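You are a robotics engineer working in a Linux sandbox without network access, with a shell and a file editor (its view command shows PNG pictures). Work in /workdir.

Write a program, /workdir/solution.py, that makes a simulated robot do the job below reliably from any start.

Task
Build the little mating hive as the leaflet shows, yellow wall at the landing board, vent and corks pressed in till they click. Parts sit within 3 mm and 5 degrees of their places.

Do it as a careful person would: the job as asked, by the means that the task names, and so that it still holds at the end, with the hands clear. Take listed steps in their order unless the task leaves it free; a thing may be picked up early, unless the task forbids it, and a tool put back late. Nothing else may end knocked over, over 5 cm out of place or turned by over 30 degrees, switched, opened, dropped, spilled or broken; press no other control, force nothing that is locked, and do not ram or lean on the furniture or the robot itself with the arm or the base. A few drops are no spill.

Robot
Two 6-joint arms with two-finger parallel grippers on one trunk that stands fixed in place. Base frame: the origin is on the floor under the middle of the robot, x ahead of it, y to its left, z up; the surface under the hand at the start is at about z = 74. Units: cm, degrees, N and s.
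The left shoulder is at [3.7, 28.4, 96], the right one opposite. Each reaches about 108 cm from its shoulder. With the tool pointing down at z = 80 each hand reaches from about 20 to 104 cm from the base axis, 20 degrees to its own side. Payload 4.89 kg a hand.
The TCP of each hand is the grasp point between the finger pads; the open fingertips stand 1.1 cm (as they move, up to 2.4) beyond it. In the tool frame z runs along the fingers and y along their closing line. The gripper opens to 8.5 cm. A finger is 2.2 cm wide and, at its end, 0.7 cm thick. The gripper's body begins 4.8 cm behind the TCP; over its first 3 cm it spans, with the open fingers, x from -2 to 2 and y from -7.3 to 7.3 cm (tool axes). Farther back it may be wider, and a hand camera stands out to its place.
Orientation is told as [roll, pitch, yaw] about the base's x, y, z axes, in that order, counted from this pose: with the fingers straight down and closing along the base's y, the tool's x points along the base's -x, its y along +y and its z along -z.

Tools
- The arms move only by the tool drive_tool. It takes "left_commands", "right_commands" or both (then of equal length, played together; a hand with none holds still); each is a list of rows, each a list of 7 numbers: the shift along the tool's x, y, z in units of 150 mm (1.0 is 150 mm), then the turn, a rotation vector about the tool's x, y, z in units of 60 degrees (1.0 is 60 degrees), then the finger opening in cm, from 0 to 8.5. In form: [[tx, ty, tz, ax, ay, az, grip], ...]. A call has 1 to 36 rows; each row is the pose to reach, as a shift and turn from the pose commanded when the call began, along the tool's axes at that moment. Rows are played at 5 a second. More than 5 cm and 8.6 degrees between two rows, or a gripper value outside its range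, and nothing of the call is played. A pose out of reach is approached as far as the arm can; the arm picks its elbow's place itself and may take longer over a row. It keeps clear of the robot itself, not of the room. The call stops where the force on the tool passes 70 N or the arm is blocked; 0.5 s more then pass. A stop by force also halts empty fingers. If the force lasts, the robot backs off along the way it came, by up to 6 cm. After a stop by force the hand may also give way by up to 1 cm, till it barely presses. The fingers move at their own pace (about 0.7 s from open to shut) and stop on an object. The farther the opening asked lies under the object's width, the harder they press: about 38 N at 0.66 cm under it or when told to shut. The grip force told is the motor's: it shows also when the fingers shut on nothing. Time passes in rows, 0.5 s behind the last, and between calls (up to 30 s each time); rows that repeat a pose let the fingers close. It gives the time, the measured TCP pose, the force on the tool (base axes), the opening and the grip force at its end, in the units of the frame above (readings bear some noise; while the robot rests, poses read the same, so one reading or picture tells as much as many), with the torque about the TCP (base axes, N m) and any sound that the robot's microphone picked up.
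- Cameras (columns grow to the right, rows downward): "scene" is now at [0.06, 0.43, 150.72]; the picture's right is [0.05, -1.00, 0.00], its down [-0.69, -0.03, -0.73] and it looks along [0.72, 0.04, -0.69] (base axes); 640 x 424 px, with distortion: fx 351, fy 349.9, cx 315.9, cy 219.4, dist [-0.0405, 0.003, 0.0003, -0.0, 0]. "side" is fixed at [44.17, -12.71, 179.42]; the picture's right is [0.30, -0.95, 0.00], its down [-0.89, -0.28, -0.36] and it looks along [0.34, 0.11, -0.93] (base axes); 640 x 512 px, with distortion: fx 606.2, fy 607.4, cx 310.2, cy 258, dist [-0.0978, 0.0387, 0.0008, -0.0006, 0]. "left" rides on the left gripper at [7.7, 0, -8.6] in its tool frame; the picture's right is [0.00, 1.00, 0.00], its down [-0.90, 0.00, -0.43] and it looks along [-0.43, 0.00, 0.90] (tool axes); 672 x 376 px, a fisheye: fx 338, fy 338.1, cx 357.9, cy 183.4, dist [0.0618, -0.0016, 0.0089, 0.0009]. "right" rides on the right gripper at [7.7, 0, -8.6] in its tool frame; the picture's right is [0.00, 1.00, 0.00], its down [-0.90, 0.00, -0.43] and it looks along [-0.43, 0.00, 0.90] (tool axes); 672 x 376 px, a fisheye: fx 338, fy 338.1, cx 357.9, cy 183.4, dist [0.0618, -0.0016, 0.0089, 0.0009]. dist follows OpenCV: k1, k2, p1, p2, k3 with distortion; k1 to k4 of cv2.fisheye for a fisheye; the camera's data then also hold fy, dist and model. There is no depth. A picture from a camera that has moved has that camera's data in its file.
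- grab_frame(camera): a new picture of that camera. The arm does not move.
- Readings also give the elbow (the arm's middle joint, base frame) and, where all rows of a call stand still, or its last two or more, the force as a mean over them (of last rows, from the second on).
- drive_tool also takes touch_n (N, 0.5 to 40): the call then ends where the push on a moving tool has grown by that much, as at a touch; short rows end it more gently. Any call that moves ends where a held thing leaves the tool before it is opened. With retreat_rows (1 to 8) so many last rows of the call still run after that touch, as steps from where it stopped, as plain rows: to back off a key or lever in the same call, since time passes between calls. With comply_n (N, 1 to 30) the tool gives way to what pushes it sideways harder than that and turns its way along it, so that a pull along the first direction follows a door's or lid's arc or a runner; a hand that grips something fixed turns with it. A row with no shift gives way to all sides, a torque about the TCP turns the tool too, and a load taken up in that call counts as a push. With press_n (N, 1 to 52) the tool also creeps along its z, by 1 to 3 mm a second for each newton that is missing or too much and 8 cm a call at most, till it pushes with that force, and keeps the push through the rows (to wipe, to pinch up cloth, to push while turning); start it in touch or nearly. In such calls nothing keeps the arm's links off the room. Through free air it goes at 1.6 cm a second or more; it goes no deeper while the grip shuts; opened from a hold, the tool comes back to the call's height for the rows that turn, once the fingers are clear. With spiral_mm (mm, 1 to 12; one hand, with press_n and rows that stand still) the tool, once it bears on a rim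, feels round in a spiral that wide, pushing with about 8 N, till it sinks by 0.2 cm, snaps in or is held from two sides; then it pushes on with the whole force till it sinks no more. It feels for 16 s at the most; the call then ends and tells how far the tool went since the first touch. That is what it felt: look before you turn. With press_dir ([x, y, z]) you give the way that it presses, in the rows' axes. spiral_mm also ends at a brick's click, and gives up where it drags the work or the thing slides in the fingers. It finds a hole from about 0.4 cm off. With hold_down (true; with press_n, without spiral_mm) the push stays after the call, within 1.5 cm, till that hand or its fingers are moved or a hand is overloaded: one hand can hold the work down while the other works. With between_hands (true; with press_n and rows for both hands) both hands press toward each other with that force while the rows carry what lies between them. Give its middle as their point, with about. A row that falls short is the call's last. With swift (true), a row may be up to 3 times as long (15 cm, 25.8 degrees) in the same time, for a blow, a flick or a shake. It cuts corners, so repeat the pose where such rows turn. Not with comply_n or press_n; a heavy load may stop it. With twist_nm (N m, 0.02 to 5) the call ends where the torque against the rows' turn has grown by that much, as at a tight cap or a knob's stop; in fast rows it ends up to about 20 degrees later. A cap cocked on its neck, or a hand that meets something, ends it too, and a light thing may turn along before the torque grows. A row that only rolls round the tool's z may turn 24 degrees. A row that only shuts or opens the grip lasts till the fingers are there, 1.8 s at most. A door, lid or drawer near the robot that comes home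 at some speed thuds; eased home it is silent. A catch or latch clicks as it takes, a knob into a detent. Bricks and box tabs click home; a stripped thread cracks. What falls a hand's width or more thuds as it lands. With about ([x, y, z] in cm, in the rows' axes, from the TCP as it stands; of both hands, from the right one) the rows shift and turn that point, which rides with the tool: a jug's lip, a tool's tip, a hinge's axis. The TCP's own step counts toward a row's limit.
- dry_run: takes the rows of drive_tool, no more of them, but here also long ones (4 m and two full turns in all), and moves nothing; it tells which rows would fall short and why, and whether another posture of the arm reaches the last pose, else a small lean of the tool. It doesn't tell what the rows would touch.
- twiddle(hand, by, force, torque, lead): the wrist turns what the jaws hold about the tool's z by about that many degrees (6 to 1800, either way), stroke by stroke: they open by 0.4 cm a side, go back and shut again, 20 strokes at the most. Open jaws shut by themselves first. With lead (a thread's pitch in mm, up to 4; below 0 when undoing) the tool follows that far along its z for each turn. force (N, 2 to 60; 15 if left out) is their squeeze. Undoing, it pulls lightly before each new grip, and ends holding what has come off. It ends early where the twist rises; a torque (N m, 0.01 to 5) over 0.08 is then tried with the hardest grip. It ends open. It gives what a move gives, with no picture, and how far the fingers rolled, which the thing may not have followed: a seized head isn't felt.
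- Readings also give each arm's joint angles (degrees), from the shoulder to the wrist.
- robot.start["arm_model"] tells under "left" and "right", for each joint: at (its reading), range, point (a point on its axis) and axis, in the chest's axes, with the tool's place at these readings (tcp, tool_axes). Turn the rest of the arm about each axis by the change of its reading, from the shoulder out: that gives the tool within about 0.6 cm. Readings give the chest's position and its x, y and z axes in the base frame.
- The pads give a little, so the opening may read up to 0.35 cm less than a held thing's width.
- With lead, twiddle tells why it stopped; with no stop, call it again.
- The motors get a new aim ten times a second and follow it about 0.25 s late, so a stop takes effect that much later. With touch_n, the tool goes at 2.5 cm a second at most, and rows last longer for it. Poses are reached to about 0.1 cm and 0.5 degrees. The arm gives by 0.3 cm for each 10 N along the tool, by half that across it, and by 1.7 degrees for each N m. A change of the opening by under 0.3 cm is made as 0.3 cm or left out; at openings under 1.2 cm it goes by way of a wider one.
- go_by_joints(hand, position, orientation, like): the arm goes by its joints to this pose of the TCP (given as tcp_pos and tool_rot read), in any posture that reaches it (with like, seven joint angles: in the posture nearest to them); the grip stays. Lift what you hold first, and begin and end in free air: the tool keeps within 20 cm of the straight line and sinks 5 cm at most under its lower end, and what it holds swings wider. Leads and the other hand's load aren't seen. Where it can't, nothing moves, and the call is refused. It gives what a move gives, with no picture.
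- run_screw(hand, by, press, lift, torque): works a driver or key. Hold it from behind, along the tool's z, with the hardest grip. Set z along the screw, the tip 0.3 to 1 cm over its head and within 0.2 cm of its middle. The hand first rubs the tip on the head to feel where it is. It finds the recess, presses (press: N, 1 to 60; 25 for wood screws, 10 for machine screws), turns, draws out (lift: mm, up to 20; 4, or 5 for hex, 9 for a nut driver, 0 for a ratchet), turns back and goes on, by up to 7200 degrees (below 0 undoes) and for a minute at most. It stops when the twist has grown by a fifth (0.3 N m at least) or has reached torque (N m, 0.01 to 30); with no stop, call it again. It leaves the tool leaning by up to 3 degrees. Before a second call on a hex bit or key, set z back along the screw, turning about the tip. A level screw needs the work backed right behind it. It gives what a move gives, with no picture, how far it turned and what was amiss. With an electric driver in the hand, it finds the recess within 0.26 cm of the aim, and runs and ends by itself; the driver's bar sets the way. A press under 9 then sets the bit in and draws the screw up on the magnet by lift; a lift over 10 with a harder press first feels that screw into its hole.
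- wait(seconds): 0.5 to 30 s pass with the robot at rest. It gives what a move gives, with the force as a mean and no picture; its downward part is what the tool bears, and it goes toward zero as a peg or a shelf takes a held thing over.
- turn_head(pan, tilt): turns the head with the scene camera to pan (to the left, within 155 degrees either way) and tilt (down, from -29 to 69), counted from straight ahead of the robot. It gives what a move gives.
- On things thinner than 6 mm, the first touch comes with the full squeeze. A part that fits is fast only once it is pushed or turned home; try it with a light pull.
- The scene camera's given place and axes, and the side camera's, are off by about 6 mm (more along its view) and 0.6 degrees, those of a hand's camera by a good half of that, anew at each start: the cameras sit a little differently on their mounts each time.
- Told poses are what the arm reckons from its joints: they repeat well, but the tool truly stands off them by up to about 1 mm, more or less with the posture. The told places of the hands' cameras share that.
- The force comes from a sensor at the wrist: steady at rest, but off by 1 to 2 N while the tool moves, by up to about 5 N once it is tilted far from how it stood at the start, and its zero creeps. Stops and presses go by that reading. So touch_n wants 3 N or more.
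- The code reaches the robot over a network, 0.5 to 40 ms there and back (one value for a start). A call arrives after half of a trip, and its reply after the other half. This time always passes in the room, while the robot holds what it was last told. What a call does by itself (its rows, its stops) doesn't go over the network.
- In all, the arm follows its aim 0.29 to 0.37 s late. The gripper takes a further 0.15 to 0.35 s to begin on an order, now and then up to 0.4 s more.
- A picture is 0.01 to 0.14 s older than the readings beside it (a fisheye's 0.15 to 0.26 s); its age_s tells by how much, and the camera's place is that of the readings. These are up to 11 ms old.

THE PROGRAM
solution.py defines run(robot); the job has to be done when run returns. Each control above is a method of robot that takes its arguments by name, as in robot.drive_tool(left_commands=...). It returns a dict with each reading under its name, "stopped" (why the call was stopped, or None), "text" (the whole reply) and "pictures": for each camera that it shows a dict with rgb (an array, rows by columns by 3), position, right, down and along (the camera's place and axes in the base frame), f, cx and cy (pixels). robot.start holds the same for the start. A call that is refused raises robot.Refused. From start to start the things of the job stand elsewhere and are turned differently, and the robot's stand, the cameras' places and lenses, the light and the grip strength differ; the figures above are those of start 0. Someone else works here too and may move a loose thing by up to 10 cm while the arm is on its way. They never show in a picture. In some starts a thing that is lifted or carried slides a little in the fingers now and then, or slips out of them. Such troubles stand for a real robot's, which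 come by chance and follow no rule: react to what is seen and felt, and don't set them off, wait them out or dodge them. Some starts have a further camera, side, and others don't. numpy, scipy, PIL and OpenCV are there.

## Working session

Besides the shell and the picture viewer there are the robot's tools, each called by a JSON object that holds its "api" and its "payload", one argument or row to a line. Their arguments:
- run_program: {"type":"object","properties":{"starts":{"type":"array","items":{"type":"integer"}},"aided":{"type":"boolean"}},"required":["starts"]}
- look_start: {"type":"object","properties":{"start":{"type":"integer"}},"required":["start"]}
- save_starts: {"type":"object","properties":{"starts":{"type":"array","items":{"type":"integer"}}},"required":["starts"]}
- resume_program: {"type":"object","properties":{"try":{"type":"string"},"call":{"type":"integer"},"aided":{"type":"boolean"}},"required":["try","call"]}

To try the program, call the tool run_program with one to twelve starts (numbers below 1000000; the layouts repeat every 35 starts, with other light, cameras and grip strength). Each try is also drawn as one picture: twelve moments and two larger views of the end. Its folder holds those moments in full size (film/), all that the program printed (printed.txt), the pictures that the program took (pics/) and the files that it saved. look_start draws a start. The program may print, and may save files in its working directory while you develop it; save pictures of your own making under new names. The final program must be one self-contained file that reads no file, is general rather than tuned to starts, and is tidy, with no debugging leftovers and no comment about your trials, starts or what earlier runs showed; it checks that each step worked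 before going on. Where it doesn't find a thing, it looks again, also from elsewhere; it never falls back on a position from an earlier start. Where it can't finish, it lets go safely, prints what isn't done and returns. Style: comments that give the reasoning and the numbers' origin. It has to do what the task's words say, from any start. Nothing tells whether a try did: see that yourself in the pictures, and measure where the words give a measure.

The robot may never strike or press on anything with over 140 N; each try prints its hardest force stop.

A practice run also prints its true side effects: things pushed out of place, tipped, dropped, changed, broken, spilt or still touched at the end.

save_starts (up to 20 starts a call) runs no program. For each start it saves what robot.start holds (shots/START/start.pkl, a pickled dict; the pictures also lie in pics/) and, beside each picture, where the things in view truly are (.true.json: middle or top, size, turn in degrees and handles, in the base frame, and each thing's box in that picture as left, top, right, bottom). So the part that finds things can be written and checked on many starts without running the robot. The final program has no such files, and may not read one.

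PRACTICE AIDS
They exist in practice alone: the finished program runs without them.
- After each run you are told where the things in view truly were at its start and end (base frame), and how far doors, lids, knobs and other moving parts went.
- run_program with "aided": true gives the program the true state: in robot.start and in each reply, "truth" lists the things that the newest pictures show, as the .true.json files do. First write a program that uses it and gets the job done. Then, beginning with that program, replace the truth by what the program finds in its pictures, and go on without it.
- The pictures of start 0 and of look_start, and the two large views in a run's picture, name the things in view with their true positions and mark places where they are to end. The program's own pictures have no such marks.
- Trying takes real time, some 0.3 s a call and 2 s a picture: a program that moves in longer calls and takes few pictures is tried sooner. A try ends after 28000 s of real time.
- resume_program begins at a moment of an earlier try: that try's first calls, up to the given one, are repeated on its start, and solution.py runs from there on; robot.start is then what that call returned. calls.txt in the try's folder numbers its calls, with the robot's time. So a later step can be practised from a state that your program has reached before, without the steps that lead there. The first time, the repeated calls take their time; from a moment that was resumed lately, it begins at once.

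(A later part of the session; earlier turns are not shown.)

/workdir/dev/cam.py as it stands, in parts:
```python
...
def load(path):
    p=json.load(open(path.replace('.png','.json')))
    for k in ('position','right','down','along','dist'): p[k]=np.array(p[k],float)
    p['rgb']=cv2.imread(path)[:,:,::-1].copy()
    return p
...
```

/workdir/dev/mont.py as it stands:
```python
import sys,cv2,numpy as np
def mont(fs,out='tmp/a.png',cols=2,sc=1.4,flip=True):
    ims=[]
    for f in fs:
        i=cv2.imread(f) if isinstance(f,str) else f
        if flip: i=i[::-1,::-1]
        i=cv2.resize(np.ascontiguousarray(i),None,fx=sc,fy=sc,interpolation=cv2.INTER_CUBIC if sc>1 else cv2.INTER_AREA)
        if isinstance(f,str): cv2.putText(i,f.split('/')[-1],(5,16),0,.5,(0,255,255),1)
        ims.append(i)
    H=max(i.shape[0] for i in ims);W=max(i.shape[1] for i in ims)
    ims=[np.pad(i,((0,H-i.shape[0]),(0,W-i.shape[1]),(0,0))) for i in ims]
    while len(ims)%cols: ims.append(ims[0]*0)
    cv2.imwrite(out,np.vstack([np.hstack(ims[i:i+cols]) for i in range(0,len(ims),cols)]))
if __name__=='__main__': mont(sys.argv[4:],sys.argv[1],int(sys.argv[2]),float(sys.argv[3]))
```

View /workdir/tmp/a.png

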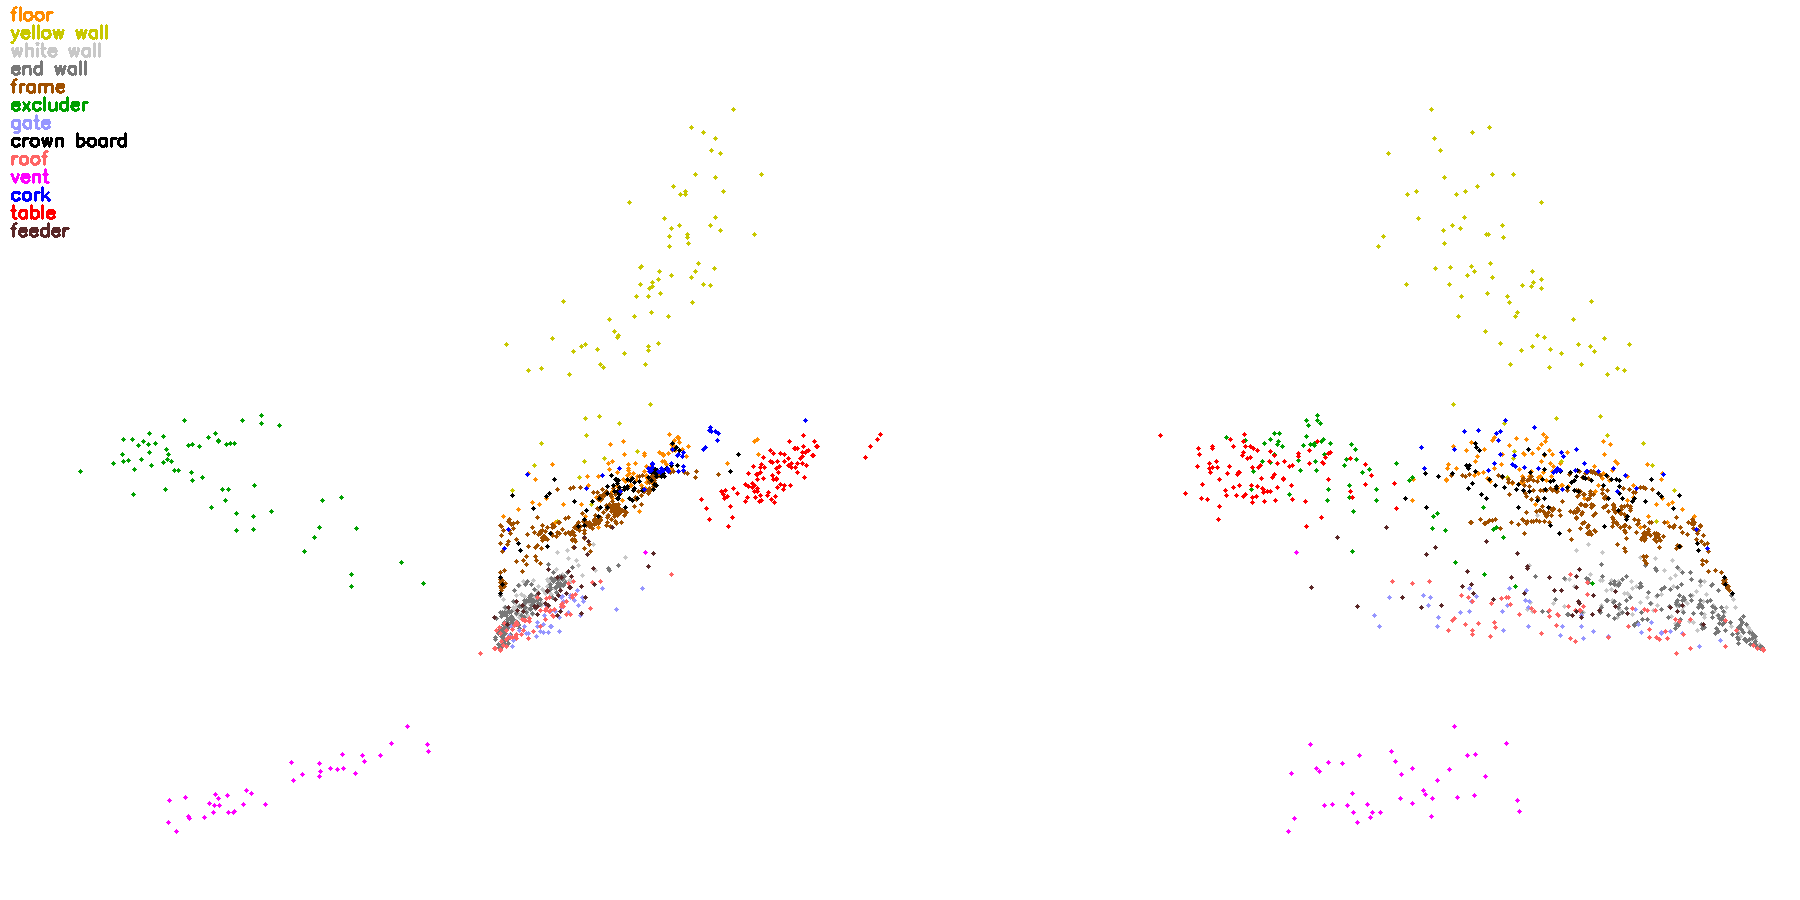

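```bash
cd /workdir && ls && wc -l src/* && cat src/00_head.py src/10_geometry.py src/20_parts.py
```

```text
dev
pics
py
runs
shots
solution.py
src
start0
tmp
   11 src/00_head.py
  117 src/10_geometry.py
  104 src/20_parts.py
  137 src/30_arm.py
  139 src/40_vision.py
  508 total
"""Builds the mating hive of the leaflet with two arms and their hand cameras.

Units are cm, degrees and N.  A pose is a 4 x 4 matrix.
"""
import itertools

import cv2
import numpy as np
from scipy.spatial.transform import Rotation

TABLE = 74.0                                # height of the table top, as the task gives it


# ---------------------------------------------------------------- geometry

def frame(x=0., y=0., z=0., yaw=0., pitch=0., roll=0.):
    pose = np.eye(4)
    if yaw or pitch or roll:
        pose[:3, :3] = Rotation.from_euler('xyz', [roll, pitch, yaw], degrees=True).as_matrix()
    pose[:3, 3] = x, y, z
    return pose


def screw(motion):
    """The pose that a shift and a rotation vector (six numbers) stand for."""
    pose = np.eye(4)
    pose[:3, :3] = Rotation.from_rotvec(np.array(motion[3:], float), degrees=True).as_matrix()
    pose[:3, 3] = motion[:3]
    return pose


def between(first, second):
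    """The shift and rotation vector that lead from one pose to another, in the first one's axes."""
    step = inverse(first) @ second
    return np.r_[step[:3, 3], Rotation.from_matrix(step[:3, :3]).as_rotvec(degrees=True)]


def inverse(pose):
    return np.linalg.inv(pose)


def carry(pose, points):
    return np.asarray(points, float) @ pose[:3, :3].T + pose[:3, 3]


def shifted(pose, shift):
    pose = pose.copy()
    pose[..., :3, 3] += shift
    return pose


def raised(pose, height):
    return shifted(pose, [0, 0, height])


def heading(pose):
    return np.degrees(np.arctan2(pose[1, 0], pose[0, 0]))


def wrap(angle):
    return (angle + 180) % 360 - 180


def norm(vectors):
    return np.linalg.norm(vectors, axis=-1)


def unit(vectors):
    return vectors / np.maximum(norm(vectors), 1e-9)[..., None]


def dot(first, second):
    return np.sum(first * second, axis=-1)


def box(x0, x1, y0, y1, z0, z1):
    return [[min(x0, x1), min(y0, y1), z0], [max(x0, x1), max(y0, y1), z1]]


def mirrored(x0, x1, y0, y1, z0, z1, xs=(1, -1), ys=(1, -1)):
    return [box(a * x0, a * x1, b * y0, b * y1, z0, z1) for a in xs for b in ys]


def slab(half_x, half_y, z0, z1):
    return box(-half_x, half_x, -half_y, half_y, z0, z1)


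def solids(pose, boxes):
    """Boxes of one body as rows of 15 numbers: middle, half sizes and axes, in the pose's parent frame."""
    boxes = np.asarray(boxes, float).reshape(-1, 2, 3)
    return np.hstack([carry(pose, boxes.mean(1)), (boxes[:, 1] - boxes[:, 0]) / 2,
                      np.tile(pose[:3, :3].T.ravel(), (len(boxes), 1))])


def joined(groups):
    return np.vstack([np.zeros((0, 15)), *groups])


def clearance(first, second, enough=3.0):
    """The least room between two sets of solids (separating axes; below 0 where they overlap)."""
    def spans(rows):
        return np.einsum('ni,nij->nj', rows[:, 3:6], abs(rows[:, 6:].reshape(-1, 3, 3)))

    apart = abs(first[:, None, :3] - second[None, :, :3]) - spans(first)[:, None] - spans(second)[None]
    i, j = np.nonzero(apart.max(2) < enough)
    if not len(i):
        return enough
    a, b = first[i], second[j]
    axes_a, axes_b = a[:, 6:].reshape(-1, 3, 3), b[:, 6:].reshape(-1, 3, 3)
    crossed = np.cross(axes_a[:, :, None], axes_b[:, None]).reshape(-1, 9, 3)
    axes = np.concatenate([axes_a, axes_b, unit(crossed) * (norm(crossed) > 1e-3)[..., None]], 1)
    room = (abs(dot(axes, (a[:, :3] - b[:, :3])[:, None]))
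            - dot(abs(axes @ axes_a.transpose(0, 2, 1)), a[:, None, 3:6])
            - dot(abs(axes @ axes_b.transpose(0, 2, 1)), b[:, None, 3:6]))
    room[norm(axes) < 0.5] = -np.inf
    return min(enough, room.max(1).min())


def hidden(eye, points, rows):
    """Which points lie behind one of the solids, seen from the eye."""
    if not len(rows) or not len(points):
        return np.zeros(len(points), bool)
    axes = rows[:, 6:].reshape(-1, 3, 3)
    start = np.einsum('nij,nj->ni', axes, eye - rows[:, :3])
    way = np.einsum('nij,pj->pni', axes, points - eye) + 1e-9
    one, other = (-rows[:, 3:6] - start) / way, (rows[:, 3:6] - start) / way
    enter, leave = np.minimum(one, other).max(2), np.maximum(one, other).min(2)
    return ((enter < leave) & (enter < 1) & (leave > 0)).any(1)


# ---------------------------------------------------------------- the parts
# All sizes were measured in the hand cameras' pictures.  A part's frame has its origin under
# the middle of its foot, x along its length and z up.  The floor's frame is the hive's: the
# landing board lies at -y and the feeder's rib at +x.

DECK, RIM, POST_TOP = 1.6, 11.2, 13.8       # tops of the floor plate, the walls and the posts
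FRAME_NOTCHES, EXCLUDER_NOTCH = (-8.2, -5.0, -1.8, 1.4), 3.8
ENTRANCE = -3.4                             # x of the entrance, the gate and the vent's hole


class Shape:
    """Boxes and upright discs (x, y, radius, bottom, top), with round holes (x, y, radius, top).

    The edges are sampled once: each sample has a place, a direction and the normals of the two
    faces that meet in it.
    """

    def __init__(self, boxes=(), discs=(), holes=(), rounded=False, spacing=0.3):
        self.boxes = np.array(list(boxes) + [box(x - r, x + r, y - r, y + r, z0, z1) for x, y, r, z0, z1 in discs])
        cores = [box(x - 0.7 * r, x + 0.7 * r, y - 0.7 * r, y + 0.7 * r, z0, z1) for x, y, r, z0, z1 in discs]
        self.opaque = np.array(list(boxes) + cores)
        self.discs, self.holes = discs, holes
        self.low, self.high = self.boxes[:, 0].min(0), self.boxes[:, 1].max(0)
        samples = []
        for corners, way, ends in itertools.product(np.array(boxes, float), range(2 if rounded else 3),
                                                    itertools.product((0, 1), (0, 1))):
            axes = np.eye(3)[[way, (way + 1) % 3, (way + 2) % 3]]
            start = dot(axes, corners[[0, *ends]]) @ axes
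            length = (corners[1] - corners[0])[way]
            for along in np.linspace(0, length, 2 * max(1, int(length / spacing)) + 1)[1::2]:
                samples.append([start + along * axes[0], axes[0], axes[1] * (2 * ends[0] - 1), axes[2] * (2 * ends[1] - 1)])
        rings = [(x, y, r, z, 1, up) for x, y, r, z0, z1 in discs for z, up in ((z0, -1), (z1, 1))]
        for x, y, r, z, outward, up in rings + [(*hole, -1, 1) for hole in holes]:
            for angle in np.linspace(0, 2 * np.pi, 48, endpoint=False):
                spoke = np.array([np.cos(angle), np.sin(angle), 0])
                samples.append([[x, y, z] + r * spoke, [-spoke[1], spoke[0], 0], outward * spoke, [0, 0, up]])
        samples = np.array(samples, float)
        place, _, one, other = samples.transpose(1, 0, 2)
        # Where a neighbouring box carries a face on, there is no edge to see.
        self.edges = samples[~np.any([self.contains(place + 0.06 * side)
                                      for side in (one - other, other - one, one + other)], 0)]

    def contains(self, points):
        points = points[..., None, :]
        inside = ((points >= self.opaque[:, 0]) & (points <= self.opaque[:, 1])).all(-1).any(-1)
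        for x, y, r, z0, z1 in self.discs:
            inside |= (norm(points[..., 0, :2] - [x, y]) < r) & (points[..., 0, 2] >= z0) & (points[..., 0, 2] <= z1)
        for x, y, r, _ in self.holes:
            inside &= norm(points[..., 0, :2] - [x, y]) > r
        return inside


def long_wall(front):
    """A long wall with notches for the frames and the excluder; the front one has entrance and rails."""
    cuts = [x + side * 0.91 for x in FRAME_NOTCHES for side in (-1, 1)] + [EXCLUDER_NOTCH - 0.36, EXCLUDER_NOTCH + 0.36]
    teeth = [box(x0, x1, -0.5, 0.5, 8.7, 9.6) for x0, x1 in np.reshape([-9.85, *cuts, 9.85], (-1, 2))]
    if not front:
        return teeth + [slab(9.85, 0.5, 0, 8.7)]
    return teeth + [slab(9.85, 0.5, 1.3, 8.7), box(-9.85, -5.3, -0.5, 0.5, 0, 1.3), box(-1.4, 9.85, -0.5, 0.5, 0, 1.3),
                    box(-6.5, -5.6, -1.3, -0.5, 0, 4.0), box(-1.2, -0.3, -1.3, -0.5, 0, 4.0)]


SHAPES = {
    'floor': Shape([slab(11.6, 6.8, 0.4, DECK), box(-7.6, 0.8, -9.8, -6.8, 0.4, DECK), box(4.4, 4.83, -4, 4, DECK, 2.4),
                    *mirrored(9.95, 11.6, 5.15, 6.8, DECK, POST_TOP), *mirrored(9.35, 9.95, 6.25, 6.8, DECK, POST_TOP),
                    *mirrored(11.05, 11.6, 4.55, 5.15, DECK, POST_TOP), *mirrored(9.35, 9.95, 4.55, 5.15, DECK, POST_TOP)],
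                   holes=[(ENTRANCE, 0, 1.52, DECK)]),
    'vent': Shape(discs=[(0, 0, 1.45, 0, 0.6), (0, 0, 2.0, 0.6, 0.9), (0, 0, 0.8, 0.9, 2.0)]),
    'end wall': Shape([slab(5.05, 0.5, 0, 9.6)]),
    'yellow wall': Shape(long_wall(True)),
    'white wall': Shape(long_wall(False)),
    'gate': Shape([slab(2.7, 0.2, 0, 5.6)], spacing=0.15),
    'feeder': Shape([*mirrored(-4.4, 4.4, 2.15, 2.4, 0, 8.8, xs=(1,)), *mirrored(4.15, 4.4, -2.15, 2.15, 0, 8.8, ys=(1,)),
                     slab(4.15, 0.5, 0.3, 9.4)], rounded=True),
    'excluder': Shape([slab(5.1, 0.3, 0, 8.6), slab(6.2, 0.3, 8.6, 9.5)]),
    'frame': Shape([slab(6.2, 0.85, 7.5, 8.4), *mirrored(4.2, 4.9, -0.8, 0.8, 0, 7.5, ys=(1,)), slab(4.2, 0.2, 0, 7.5)]),
    'crown board': Shape([slab(9.25, 6.2, 0, 0.7), *mirrored(9.25, 11.0, -4.45, 4.45, 0, 0.7, ys=(1,)), slab(0.8, 4.5, 0.7, 2.2)],
                         holes=[(-5, 0, 1.2, 0.7), (5, 0, 1.2, 0.7)]),
    'cork': Shape(discs=[(0, 0, 1.15, 0, 0.6), (0, 0, 1.5, 0.6, 2.0)]),
    'roof': Shape([slab(12.45, 7.65, 0, 3.8), slab(4.0, 0.85, 3.8, 5.8)]),
}

# The racks that hold the parts which cannot stand alone; a rack's bottom is the table.
RACKS = {
    'end wall': slab(4.5, 1.6, -0.5, 2.0), 'yellow wall': slab(9.3, 1.6, -0.5, 2.0), 'white wall': slab(9.3, 1.6, -0.5, 2.0),
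    'gate': slab(3.7, 1.5, -0.4, 1.6), 'excluder': slab(6.8, 1.6, -0.7, 8.6), 'frame': slab(6.8, 2.4, -1.8, 7.5),
}


class Part:
    """A part and where it is.  While an arm holds it, its pose is the one in that arm's tool frame."""

    def __init__(self, name, pose, shape=None, arm=None):
        self.name, self.pose, self.arm = name, pose, arm
        self.shape = shape or SHAPES[name]
        self.support = 0.0                  # the share of its edges that the last fit found in the pictures

    def seen_from(self, view):
        return view.tool @ self.pose if self.arm else self.pose

    def solids(self):
        return solids(self.pose, self.shape.boxes)
```

```bash
cd /workdir && cat src/30_arm.py src/40_vision.py
```

```text
# ---------------------------------------------------------------- arm and hand

DOWN = np.diag([-1., 1., -1., 1.])          # the tool's axes with roll, pitch and yaw at zero
EYE = np.array([7.7, 0., -8.6])             # the hand camera in the tool frame
SHOULDER = np.array([6., 42., 96.])         # where the left arm's first two axes cross (arm_model)
WRIST_TO_TCP, WRIST_LINK, WRIST_OFFSET = 24.2, 10.0, 12.7      # from arm_model
STRETCH = 80.0                              # upper arm and forearm make 81.7; the elbow keeps a bend
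TWIST = 168.0                               # the last joint ends at 175


def tool(x, y, z, yaw=0., tilt=0.):
    """A tool pose.  A positive tilt points the fingers away from the camera's side."""
    return frame(x, y, z, yaw, -tilt) @ DOWN


def fingertip(gap):
    """How far the tips stand beyond the TCP: they swing on 5.9 cm links, from 2.4 shut to 1.1 open."""
    return np.sqrt(5.9 ** 2 - (gap / 2 - 0.5) ** 2) - 3.47


def finger_boxes(gap):
    """Pads, finger backs and links in the tool frame, measured in pictures of the other hand."""
    inner, tip = gap / 2, fingertip(gap)
    both = dict(xs=(1,), ys=(1, -1))
    return (mirrored(-1.1, 1.1, inner, inner + 0.65, tip - 3.75, tip, **both)
            + mirrored(-0.8, 0.8, inner + 0.65, inner + 1.25, tip - 3.75, tip - 0.65, **both)
            + mirrored(-1.35, 1.35, inner + 0.1, inner + 3.0, tip - 5.5, tip - 3.5, **both))


def hand_boxes(gap):
    """The whole hand: fingers, linkage, palm, body, the plug on one side and the camera on the other."""
    return finger_boxes(gap) + [
        *mirrored(-1.9, 1.9, gap / 2, 6.0 + 0.15 * gap, -8.0, fingertip(gap) - 5.2, xs=(1,)),
        slab(2.0, 6.0 + 0.15 * gap, -10.0, -4.8), slab(3.8, 4.2, -24.0, -9.5),
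        box(-5.6, -3.0, -2.0, 2.0, -12.0, -7.9), box(6.2, 9.9, -4.5, 4.5, -12.5, -8.0)]


def posture(side, poses):
    """Inverse kinematics as far as planning needs it, for one pose or many.

    Gives the distance that upper arm and forearm span, the last joint's angle, the middle of
    the wrist and the horizontal axis that the shoulder, elbow and first wrist joint share.
    """
    sign = 1 if side == 'left' else -1
    along = poses[..., :3, 2]
    wrist = poses[..., :3, 3] - WRIST_TO_TCP * along
    out = wrist - SHOULDER * [1, sign, 1]
    azimuth = np.arctan2(out[..., 1], out[..., 0]) + sign * np.arcsin(
        WRIST_OFFSET / np.maximum(norm(out[..., :2]), WRIST_OFFSET))
    axis = np.stack([-np.sin(azimuth), np.cos(azimuth), 0 * azimuth], -1)
    link = unit(np.cross(along, axis))
    stretch = norm(out - WRIST_LINK * link + sign * WRIST_OFFSET * axis)
    back = -poses[..., :3, 0]
    twist = np.degrees(np.arctan2(dot(back, np.cross(link, along)), dot(back, link)))
    return stretch, twist, wrist - WRIST_LINK * link, sign * axis


def spare_reach(side, poses):
    """By how many cm the arm could reach farther; below 0 where a pose is out of its range."""
    stretch, twist, _, _ = posture(side, poses)
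    return np.minimum(STRETCH - stretch, TWIST - abs(twist))


def arm_solids(side, pose, gap):
    """The hand and the wrist's housings (12 cm thick), which come low when the tool tilts outward."""
    _, _, wrist, axis = posture(side, pose)
    housing = frame(*wrist, yaw=np.degrees(np.arctan2(axis[1], axis[0])))
    return joined([solids(pose, hand_boxes(gap)), solids(housing, [box(-6, 18, -6, 6, -6, 6)])])


def blend(first, second, turn, count):
    """Poses along a straight line, turning about the vertical by the given angle on the way."""
    start, end = Rotation.from_matrix(first[:3, :3]), Rotation.from_matrix(second[:3, :3])
    rest = (start.inv() * Rotation.from_euler('z', -turn, degrees=True) * end).as_rotvec()
    share = np.linspace(0, 1, count + 1)[1:, None]
    poses = np.tile(np.eye(4), (count, 1, 1))
    poses[:, :3, :3] = (Rotation.from_euler('z', share * turn, degrees=True) * start
                        * Rotation.from_rotvec(share * rest)).as_matrix()
    poses[:, :3, 3] = first[:3, 3] + share * (second[:3, 3] - first[:3, 3])
    return poses


def line(side, first, second, step=4.5):
    """Rows from one pose to another, turning the way round that the last joint allows."""
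    def bearing(pose):
        _, twist, _, axis = posture(side, pose)
        forward = np.degrees(np.arctan2(axis[1], axis[0])) - (90 if side == 'left' else -90)
        return wrap(forward) + twist

    swing = (second @ inverse(first))[:3, :3]
    turn = np.degrees(np.arctan2(swing[1, 0] - swing[0, 1], swing[0, 0] + swing[1, 1]))
    turn += 360 * round((bearing(second) - bearing(first) - turn) / 360)
    lean = norm(between(frame(yaw=turn) @ first, second)[3:])
    count = max(norm(second[:3, 3] - first[:3, 3]) / step, np.hypot(turn, 1.5 * lean) / 7.5)
    return list(blend(first, second, turn, int(count) + 1))


class Arm:
    """One arm: keeps the pose it was told to take, as the rows of a call count from there."""

    def __init__(self, robot, side):
        self.robot, self.side = robot, side
        self.note(robot.start)
        self.aim = self.pose
        self.opening = min(8.5, self.gap)
        self.mount = np.zeros(6)            # how the camera sits off its told place

    def note(self, reply):
        roll, pitch, yaw = reply[self.side + '_tool_rot']
        self.pose = frame(*reply[self.side + '_tcp_pos'], yaw, pitch, roll) @ DOWN
        self.force = np.array(reply[self.side + '_contact_force'], float)
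        self.torque = np.array(reply[self.side + '_wrist_torque'], float)
        self.gap = reply[self.side + '_finger_gap']
        self.stopped, self.text = reply['stopped'], reply['text']

    def play(self, poses, opening=None, **options):
        """Runs through the poses.  True if nothing stopped the arm on the way."""
        if opening is not None:
            self.opening = float(np.clip(opening, 0, 8.5))
        while poses:
            rows = []
            for pose in poses[:36]:
                rows.append(between(self.aim, pose))
                if norm(rows[-1][3:]) > 130:                    # a rotation vector wraps at 180
                    break
            commands = [[*map(float, row[:3] / 15), *map(float, row[3:] / 60), self.opening] for row in rows]
            self.note(self.robot.drive_tool(**{self.side + '_commands': commands}, **options))
            if self.stopped:
                self.aim = self.pose
                return False
            self.aim, poses = poses[len(rows) - 1], poses[len(rows):]
        return True

    def move(self, pose, opening=None, step=4.5, rest=1, **options):
        return self.play(line(self.side, self.aim, pose, step) + [pose] * rest, opening, **options)


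# ---------------------------------------------------------------- pictures

class View:
    """One picture of a hand's fisheye camera, with the tool's pose at that moment."""

    def __init__(self, arm, picture):
        self.arm, self.tool, self.gap, self.picture = arm, arm.pose, arm.gap, picture
        self.image = cv2.GaussianBlur(picture['rgb'].astype(np.float32), (0, 0), 0.6)
        self.told = frame(*picture['position'])
        axes = np.stack([picture['right'], picture['down'], picture['along']], 1)
        self.told[:3, :3] = Rotation.from_matrix(axes).as_matrix()
        self.colours = None

    def camera(self):
        return self.told @ screw(self.arm.mount)

    def pixels(self, points):
        """Projects points that are given in the camera's frame."""
        lens = self.picture
        radius = np.maximum(norm(points[..., :2]), 1e-9)
        angle = np.arctan2(radius, points[..., 2])
        scale = angle * np.polyval([*lens['dist'][::-1], 1], angle ** 2) / radius
        return points[..., :2] * scale[..., None] * [lens['f'], lens['fy']] + [lens['cx'], lens['cy']]

    def project(self, points):
        return self.pixels(carry(inverse(self.camera()), points))

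    def inside(self, pixels, margin=6):
        return ((pixels > margin) & (pixels < np.array(self.image.shape[1::-1]) - 1 - margin)).all(-1)

    def hand(self):
        return solids(self.tool, hand_boxes(self.gap)[:-1])


def sample(image, pixels, method=cv2.INTER_LINEAR):
    return cv2.remap(image, pixels.astype(np.float32), None, method)


def visible_edges(view, part, others):
    """The edge samples of a part that the view shows, each with a weight."""
    pose, eye = part.seen_from(view), view.camera()[:3, 3]
    place, along, one, other = part.shape.edges.transpose(1, 0, 2)
    to_eye = unit(carry(inverse(pose), eye) - place)
    facing = np.stack([dot(to_eye, one), dot(to_eye, other)])
    points = carry(pose, place)
    index = np.nonzero((facing.max(0) > 0.1) & (abs(dot(to_eye, along)) < 0.93) & view.inside(view.project(points)))[0]
    outside = carry(pose, place + 0.07 * (one + other))
    for rows in (solids(pose, part.shape.opaque), others):
        if len(index) and len(rows):
            # Only solids near the bundle of sight lines can hide anything.
            ways, middles = unit(outside[index] - eye), rows[:, :3] - eye
            size = np.arcsin(np.minimum(1, norm(rows[:, 3:6]) / norm(middles)))
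            near = np.arccos(np.clip((unit(middles) @ ways.T).max(1), -1, 1)) < np.where(size < 1.5, size, np.pi)
            index = index[~hidden(eye, outside[index], rows[near])]
    # An outline shows better than a crease between two faces of one colour.
    return part.shape.edges[index], np.where(facing.min(0)[index] < 0, 1.0, 0.5)


def measure_edges(view, pose, edges, reach):
    """Looks across each edge sample for the nearest clear change of colour, up to reach pixels away.

    Gives the offsets found, their contrasts, the samples' places in the camera's frame and by how
    many pixels an offset changes for each cm that such a place moves.
    """
    relative = inverse(view.camera()) @ pose
    place = carry(relative, edges[:, 0] - 0.015 * (edges[:, 2] + edges[:, 3]))     # the edges are a little rounded
    along = edges[:, 1] @ relative[:3, :3].T
    across = unit(np.cross(place, along))
    pixel = view.pixels(place)
    tangent = unit(view.pixels(place + 0.01 * along) - pixel)
    normal = tangent[:, ::-1] * [1, -1]
    slope = across * dot(view.pixels(place + 0.01 * across) - pixel, normal)[:, None] / 0.01
    steps = np.arange(-reach - 1, reach + 1.01, 0.5)
    track = pixel[:, None] + steps[:, None] * normal[:, None]
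    profile = sum(sample(view.image, track + k * tangent[:, None], cv2.INTER_CUBIC) for k in (-1.5, 0, 1.5)) / 3
    change = np.sqrt(np.mean((profile[:, 2:] - profile[:, :-2]) ** 2, 2))
    before, here, after = change[:, :-2], change[:, 1:-1], change[:, 2:]
    peaks = np.where((here > before) & (here >= after), here, 0)
    best = (np.arange(len(pixel)), (peaks * np.exp(-(steps[2:-2] / reach) ** 2)).argmax(1))
    offset = steps[2:-2][best[1]] + np.clip(
        0.25 * (before - after)[best] / np.minimum((before - 2 * here + after)[best], -1e-6), -0.25, 0.25)
    return offset, peaks[best], place, slope


STANDING = (1.0, 1.0, 0.05, 0.05, 0.05, 5.0)        # how far off a pose may be: cm and degrees, in the part's axes
MOUNT_DOUBT = (0.3, 0.3, 0.3, 0.25, 0.25, 0.25)     # the same for a camera on its mount, as the task gives it


def fit(views, doubts, scenery=None, arms=(), reaches=(6, 4, 2.5, 1.5)):
    """Moves parts until their edges lie on the pictures' edges: robust least squares, coarse to fine.

    doubts maps each part to how far off its pose may be.  scenery(view, part) gives the solids that
    may hide it.  The camera mounts of the given arms are fitted along with the parts.
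    """
    parts = list(doubts)
    starts = [part.pose for part in parts]
    prior = np.concatenate([*doubts.values(), *[MOUNT_DOUBT] * len(arms)]) ** -2.0
    sights = []
    for view, (slot, part) in itertools.product(views, enumerate(parts)):
        if part.arm in (None, view.arm):
            edges, weights = visible_edges(view, part, scenery(view, part) if scenery else view.hand())
            if len(edges):
                sights.append((view, slot, edges, weights))
    if not sights:
        for part in parts:
            part.support = 0.0
        return
    for reach in reaches:
        terms = []
        for view, slot, edges, weights in sights:
            pose = parts[slot].seen_from(view)
            offset, contrast, place, slope = measure_edges(view, pose, edges, reach)
            own = slope @ (inverse(view.camera()) @ pose)[:3, :3]
            rows, columns = np.hstack([own, np.radians(np.cross(edges[:, 0], own))]), np.arange(6) + 6 * slot
            if view.arm in arms:
                rows = np.hstack([rows, -slope, -np.radians(np.cross(place, slope))])
                columns = np.r_[columns, np.arange(6) + 6 * (len(parts) + arms.index(view.arm))]
            terms.append((rows, columns, offset, weights * np.clip((contrast - 2) / 12, 0, 1)))
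        moved = np.concatenate([between(start, part.pose) for start, part in zip(starts, parts)] + [arm.mount for arm in arms])
        step = np.zeros(len(prior))
        for _ in range(6):
            normal, pull = np.diag(prior), -prior * moved
            for rows, columns, offset, weight in terms:
                weighted = rows.T * weight / (1 + ((offset - rows @ step[columns]) / (0.3 * reach)) ** 2)
                normal[np.ix_(columns, columns)] += weighted @ rows
                pull[columns] += weighted @ offset
            step = np.linalg.solve(normal, pull)
        for part, motion in zip(parts, step.reshape(-1, 6)):
            part.pose = part.pose @ screw(motion)
        for arm, motion in zip(arms, step.reshape(-1, 6)[len(parts):]):
            arm.mount = arm.mount + motion
    found, expected = np.zeros((2, len(parts)))
    for (_, slot, _, weights), (rows, columns, offset, weight) in zip(sights, terms):
        found[slot] += weight @ np.exp(-(offset - rows @ step[columns]) ** 2)
        expected[slot] += weights.sum()
    for part, hits, total in zip(parts, found, expected):
        part.support = hits / (total + 10)              # a handful of samples proves nothing
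```

```bash
cd /workdir && cat dev/lib.py dev/build.py py tmp/tail_survey.py; cat tmp/t4.py
```

```text
import sys,glob,json,pickle,time
sys.path.insert(0,'/workdir/dev')
for _f in sorted(glob.glob('/workdir/src/*.py')): exec(compile(open(_f).read(),_f,'exec'),globals())
from mont import mont
np.set_printoptions(suppress=True,linewidth=200,precision=2)
class FakeArm:
    def __init__(s,side): s.side=side; s.mount=np.zeros(6)
def survey_views(run):
    log=pickle.load(open(f'/workdir/runs/{run}/log.pkl','rb')); fs=sorted(glob.glob(f'/workdir/runs/{run}/pics/*.png')); fs=[f for f in fs if '/000_' not in f]
    arms={s:FakeArm(s) for s in('left','right')}; V=[]
    for (side,p,pose,gap,truth),f in zip(log,fs):
        a=arms[side]; a.pose=pose; a.gap=gap; p['rgb']=cv2.imread(f)[:,:,::-1].copy(); V.append(View(a,p))
    return V,arms
NAMES={'hive floor':('floor',0),'yellow front wall':('yellow wall',0),'white long wall':('white wall',0),'end wall':('end wall',90),'comb frame':('frame',90),'queen excluder':('excluder',90),'feeder tub':('feeder',90),'entrance gate':('gate',0),'crown board':('crown board',0),'hive roof':('roof',0),'vent insert':('vent',0),'cork stopper':('cork',0)}
def truth_parts(things):
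    o=[]
    for t in things:
        n,dy=NAMES[t['name']]; T=frame(t['centre'][0],t['centre'][1],t['foot_top_z'][0],t['yaw']+dy)
        if n=='floor': T=T@frame(0,1.5,0)
        if n=='yellow wall': T=T@frame(0,.4,0)
        o.append(Part(n,T))
    return o
LAY=pickle.load(open('/workdir/tmp/lay.pkl','rb'))
def overlay(view,parts,z=2,scenery=None,extra=(),crop=False,col=(0,0,255)):
    im=cv2.resize(view.picture['rgb'][:,:,::-1],None,fx=z,fy=z,interpolation=cv2.INTER_CUBIC); U=[]
    for p in parts:
        e,w=visible_edges(view,p,scenery(view,p) if scenery else view.hand())
        for u in view.project(carry(p.seen_from(view),e[:,0])) if len(e) else []:
            cv2.circle(im,tuple(np.round(((u+.5)*z-.5)*8).astype(int)),6,col,-1,cv2.LINE_AA,3); U.append(u)
    for T,bx in extra:
        for u in view.project(carry(T,Shape(bx).edges[:,0])): cv2.circle(im,tuple(np.round(((u+.5)*z-.5)*8).astype(int).clip(-99999,99999)),5,(0,255,0),-1,cv2.LINE_AA,3)
    if crop and U:
        U=np.array(U); a=np.maximum((U.min(0)-15)*z,0).astype(int); b=((U.max(0)+15)*z).astype(int); im=im[a[1]:b[1],a[0]:b[0]]
    return im
"""dev: concatenates src/*.py (and optionally a dev tail) into solution.py"""
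import sys,glob
def source(*tails,skip=()):
    return ''.join(open(f).read() for f in sorted(glob.glob('/workdir/src/*.py')) if not any(k in f for k in skip))+''.join('\n\n'+open(t).read() for t in tails)
if __name__=='__main__':
    s=source(*sys.argv[1:]); compile(s,'solution.py','exec'); open('/workdir/solution.py','w').write(s); print(len(s.splitlines()),'lines')
#!/bin/bash
cd /workdir; PYTHONPATH=/workdir/dev:$PYTHONPATH PYTHONDONTWRITEBYTECODE=1 OMP_NUM_THREADS=1 OPENBLAS_NUM_THREADS=1 exec python3 "$@"
import pickle
def run(robot):
    arms={s:Arm(robot,s) for s in('left','right')}; log=[]
    arms['right'].move(tool(50,-42,110))
    for side,ys in(('left',(22,52)),('right',(-8,-38))):
        a=arms[side]
        for x,y,tilt in((56,ys[0],5),(70,ys[0],12),(70,ys[1],12),(56,ys[1],5)):
            a.move(tool(x,y,116,0,tilt)@frame(*-EYE),8.5,rest=2)
            r=robot.grab_frame(camera=side); p=dict(r['pictures'][side]); p.pop('rgb')
            log.append((side,p,a.pose,a.gap,r.get('truth')))
        if side=='left': print(a.text); print({k:v for k,v in p.items()})
    pickle.dump(log,open('log.pkl','wb'))
from lib import *
from scipy.optimize import minimize
cal=pickle.load(open('tmp/cal12.pkl','rb'))
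def pads(gap,th=.7,w=1.1,L=3.75,dt=0,dg=0):
    i,t=gap/2+dg,fingertip(gap)+dt
    s=Shape(mirrored(-w,w,i,i+th,t-L,t,xs=(1,)),spacing=.1)
    x,y,z=s.edges[:,0].T; y=abs(y); ax=abs(s.edges[:,1]).argmax(1)
    g=np.select([(ax==2)&(z<t-.45)&(x<0)&(y<i+.1),(ax==2)&(z<t-.45)&(x>0)&(y>i+.1),(ax==0)&(abs(x)<.6)&(z>t-.01)&(y<i+.1),(ax==1)&(x>0)&(z<t-1)&(y>i+.2)],[1,2,3,4])
    s.edges=s.edges[g>0]; s.g=g[g>0]; return s
D=[survey_views(f'009_start{s}') for s in range(12)]
R=[]
for s in range(12):
    V,arms=D[s]
    for k,a in arms.items():
        a.mount=cal[s][0][k]; vs=[v for v in V if v.arm is a]; sh=pads(vs[0].gap); row=[]
        for sg in(1,-1):
          for g in(1,2,3,4):
            e=sh.edges[(sh.g==g)&(sh.edges[:,0,1]*sg>0)]; o=[]
            for v in vs:
                T=v.tool@frame(0,.08,0); off,c,pl,sl=measure_edges(v,T,e,4); own=sl@(inverse(v.camera())@T)[:3,:3]
                d=np.array([0,sg,0]) if g<3 else np.array([0,0,1]); o+=list((off/(own@d))[c>4])
            row.append(np.median(o))
        R.append(row)
R=np.array(R); np.set_printoptions(precision=3); print(np.nanmedian(R,0),np.nanstd(R,0)); print(np.nanmedian((R[:,:4]+R[:,4:])/2,0),np.nanstd((R[:,:4]+R[:,4:])/2,0))
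v=D[3][0][0]; cv2.imwrite('tmp/a.png',cv2.resize(v.picture['rgb'][215:376,130:330,::-1],None,fx=6,fy=6,interpolation=cv2.INTER_CUBIC))
```

```bash
cd /workdir && ls runs/009_start0/pics runs/009_start0 shots/0 shots/0/pics tmp | head -120; ./py dev/mont.py tmp/m.png 2 1 runs/009_start3/pics/00[1-8]*.png; ls runs/009_start3/pics
```

```text
runs/009_start0:
calls.txt
film
film.png
log.pkl
pics
printed.txt
solution.py

runs/009_start0/pics:
000_left.json
000_left.png
000_right.json
000_right.png
000_scene.json
000_scene.png
000_side.json
000_side.png
003_left.json
003_left.png
006_left.json
006_left.png
008_left.json
008_left.png
010_left.json
010_left.png
013_right.json
013_right.png
015_right.json
015_right.png
017_right.json
017_right.png
020_right.json
020_right.png

shots/0:
pics
start.pkl

shots/0/pics:
000_left.json
000_left.png
000_left.true.json
000_right.json
000_right.png
000_right.true.json
000_scene.json
000_scene.png
000_scene.true.json
000_side.json
000_side.png
000_side.true.json

tmp:
a.png
b.png
cal1.pkl
cal12.pkl
f1.py
f2.py
lay.pkl
lay.py
leaf.png
sc0.png
t1.py
t2.py
t3.py
t4.py
t5.py
tail_survey.py
000_left.json
000_left.png
000_right.json
000_right.png
000_scene.json
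000_scene.png
000_side.json
000_side.png
003_left.json
003_left.png
006_left.json
006_left.png
008_left.json
008_left.png
010_left.json
010_left.png
013_right.json
013_right.png
015_right.json
015_right.png
017_right.json
017_right.png
020_right.json
020_right.png
```

View /workdir/start0/pics/000_scene.png

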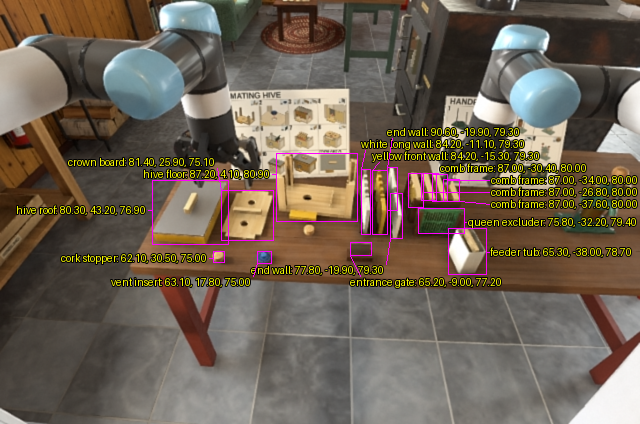

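```bash
cd /workdir && ./py dev/mont.py tmp/m.png 2 1 $(ls runs/009_start3/pics/*.png | grep -v /000_); ./py -c "
import pickle
d=pickle.load(open('shots/0/start.pkl','rb')); print(d.keys()); print({k:(v.shape if hasattr(v,'shape') else v) for k,v in d['pictures']['scene'].items()})"
```

```text
dict_keys(['stopped', 'text', 'time_s', 'left_tcp_pos', 'left_tool_rot', 'left_contact_force', 'left_wrist_torque', 'left_finger_gap', 'left_grasp_force', 'left_joint angles', 'left_elbow', 'right_tcp_pos', 'right_tool_rot', 'right_contact_force', 'right_wrist_torque', 'right_finger_gap', 'right_grasp_force', 'right_joint angles', 'right_elbow', 'chest position', 'chest axes', 'head pan, tilt', 'pictures', 'arm_model'])
{'position': (3,), 'right': (3,), 'down': (3,), 'along': (3,), 'f': 351.0, 'cx': 315.9, 'cy': 219.4, 'fy': 349.9, 'dist': (5,), 'model': 'radial', 'age_s': 0.089, 'rgb': (424, 640, 3)}
```

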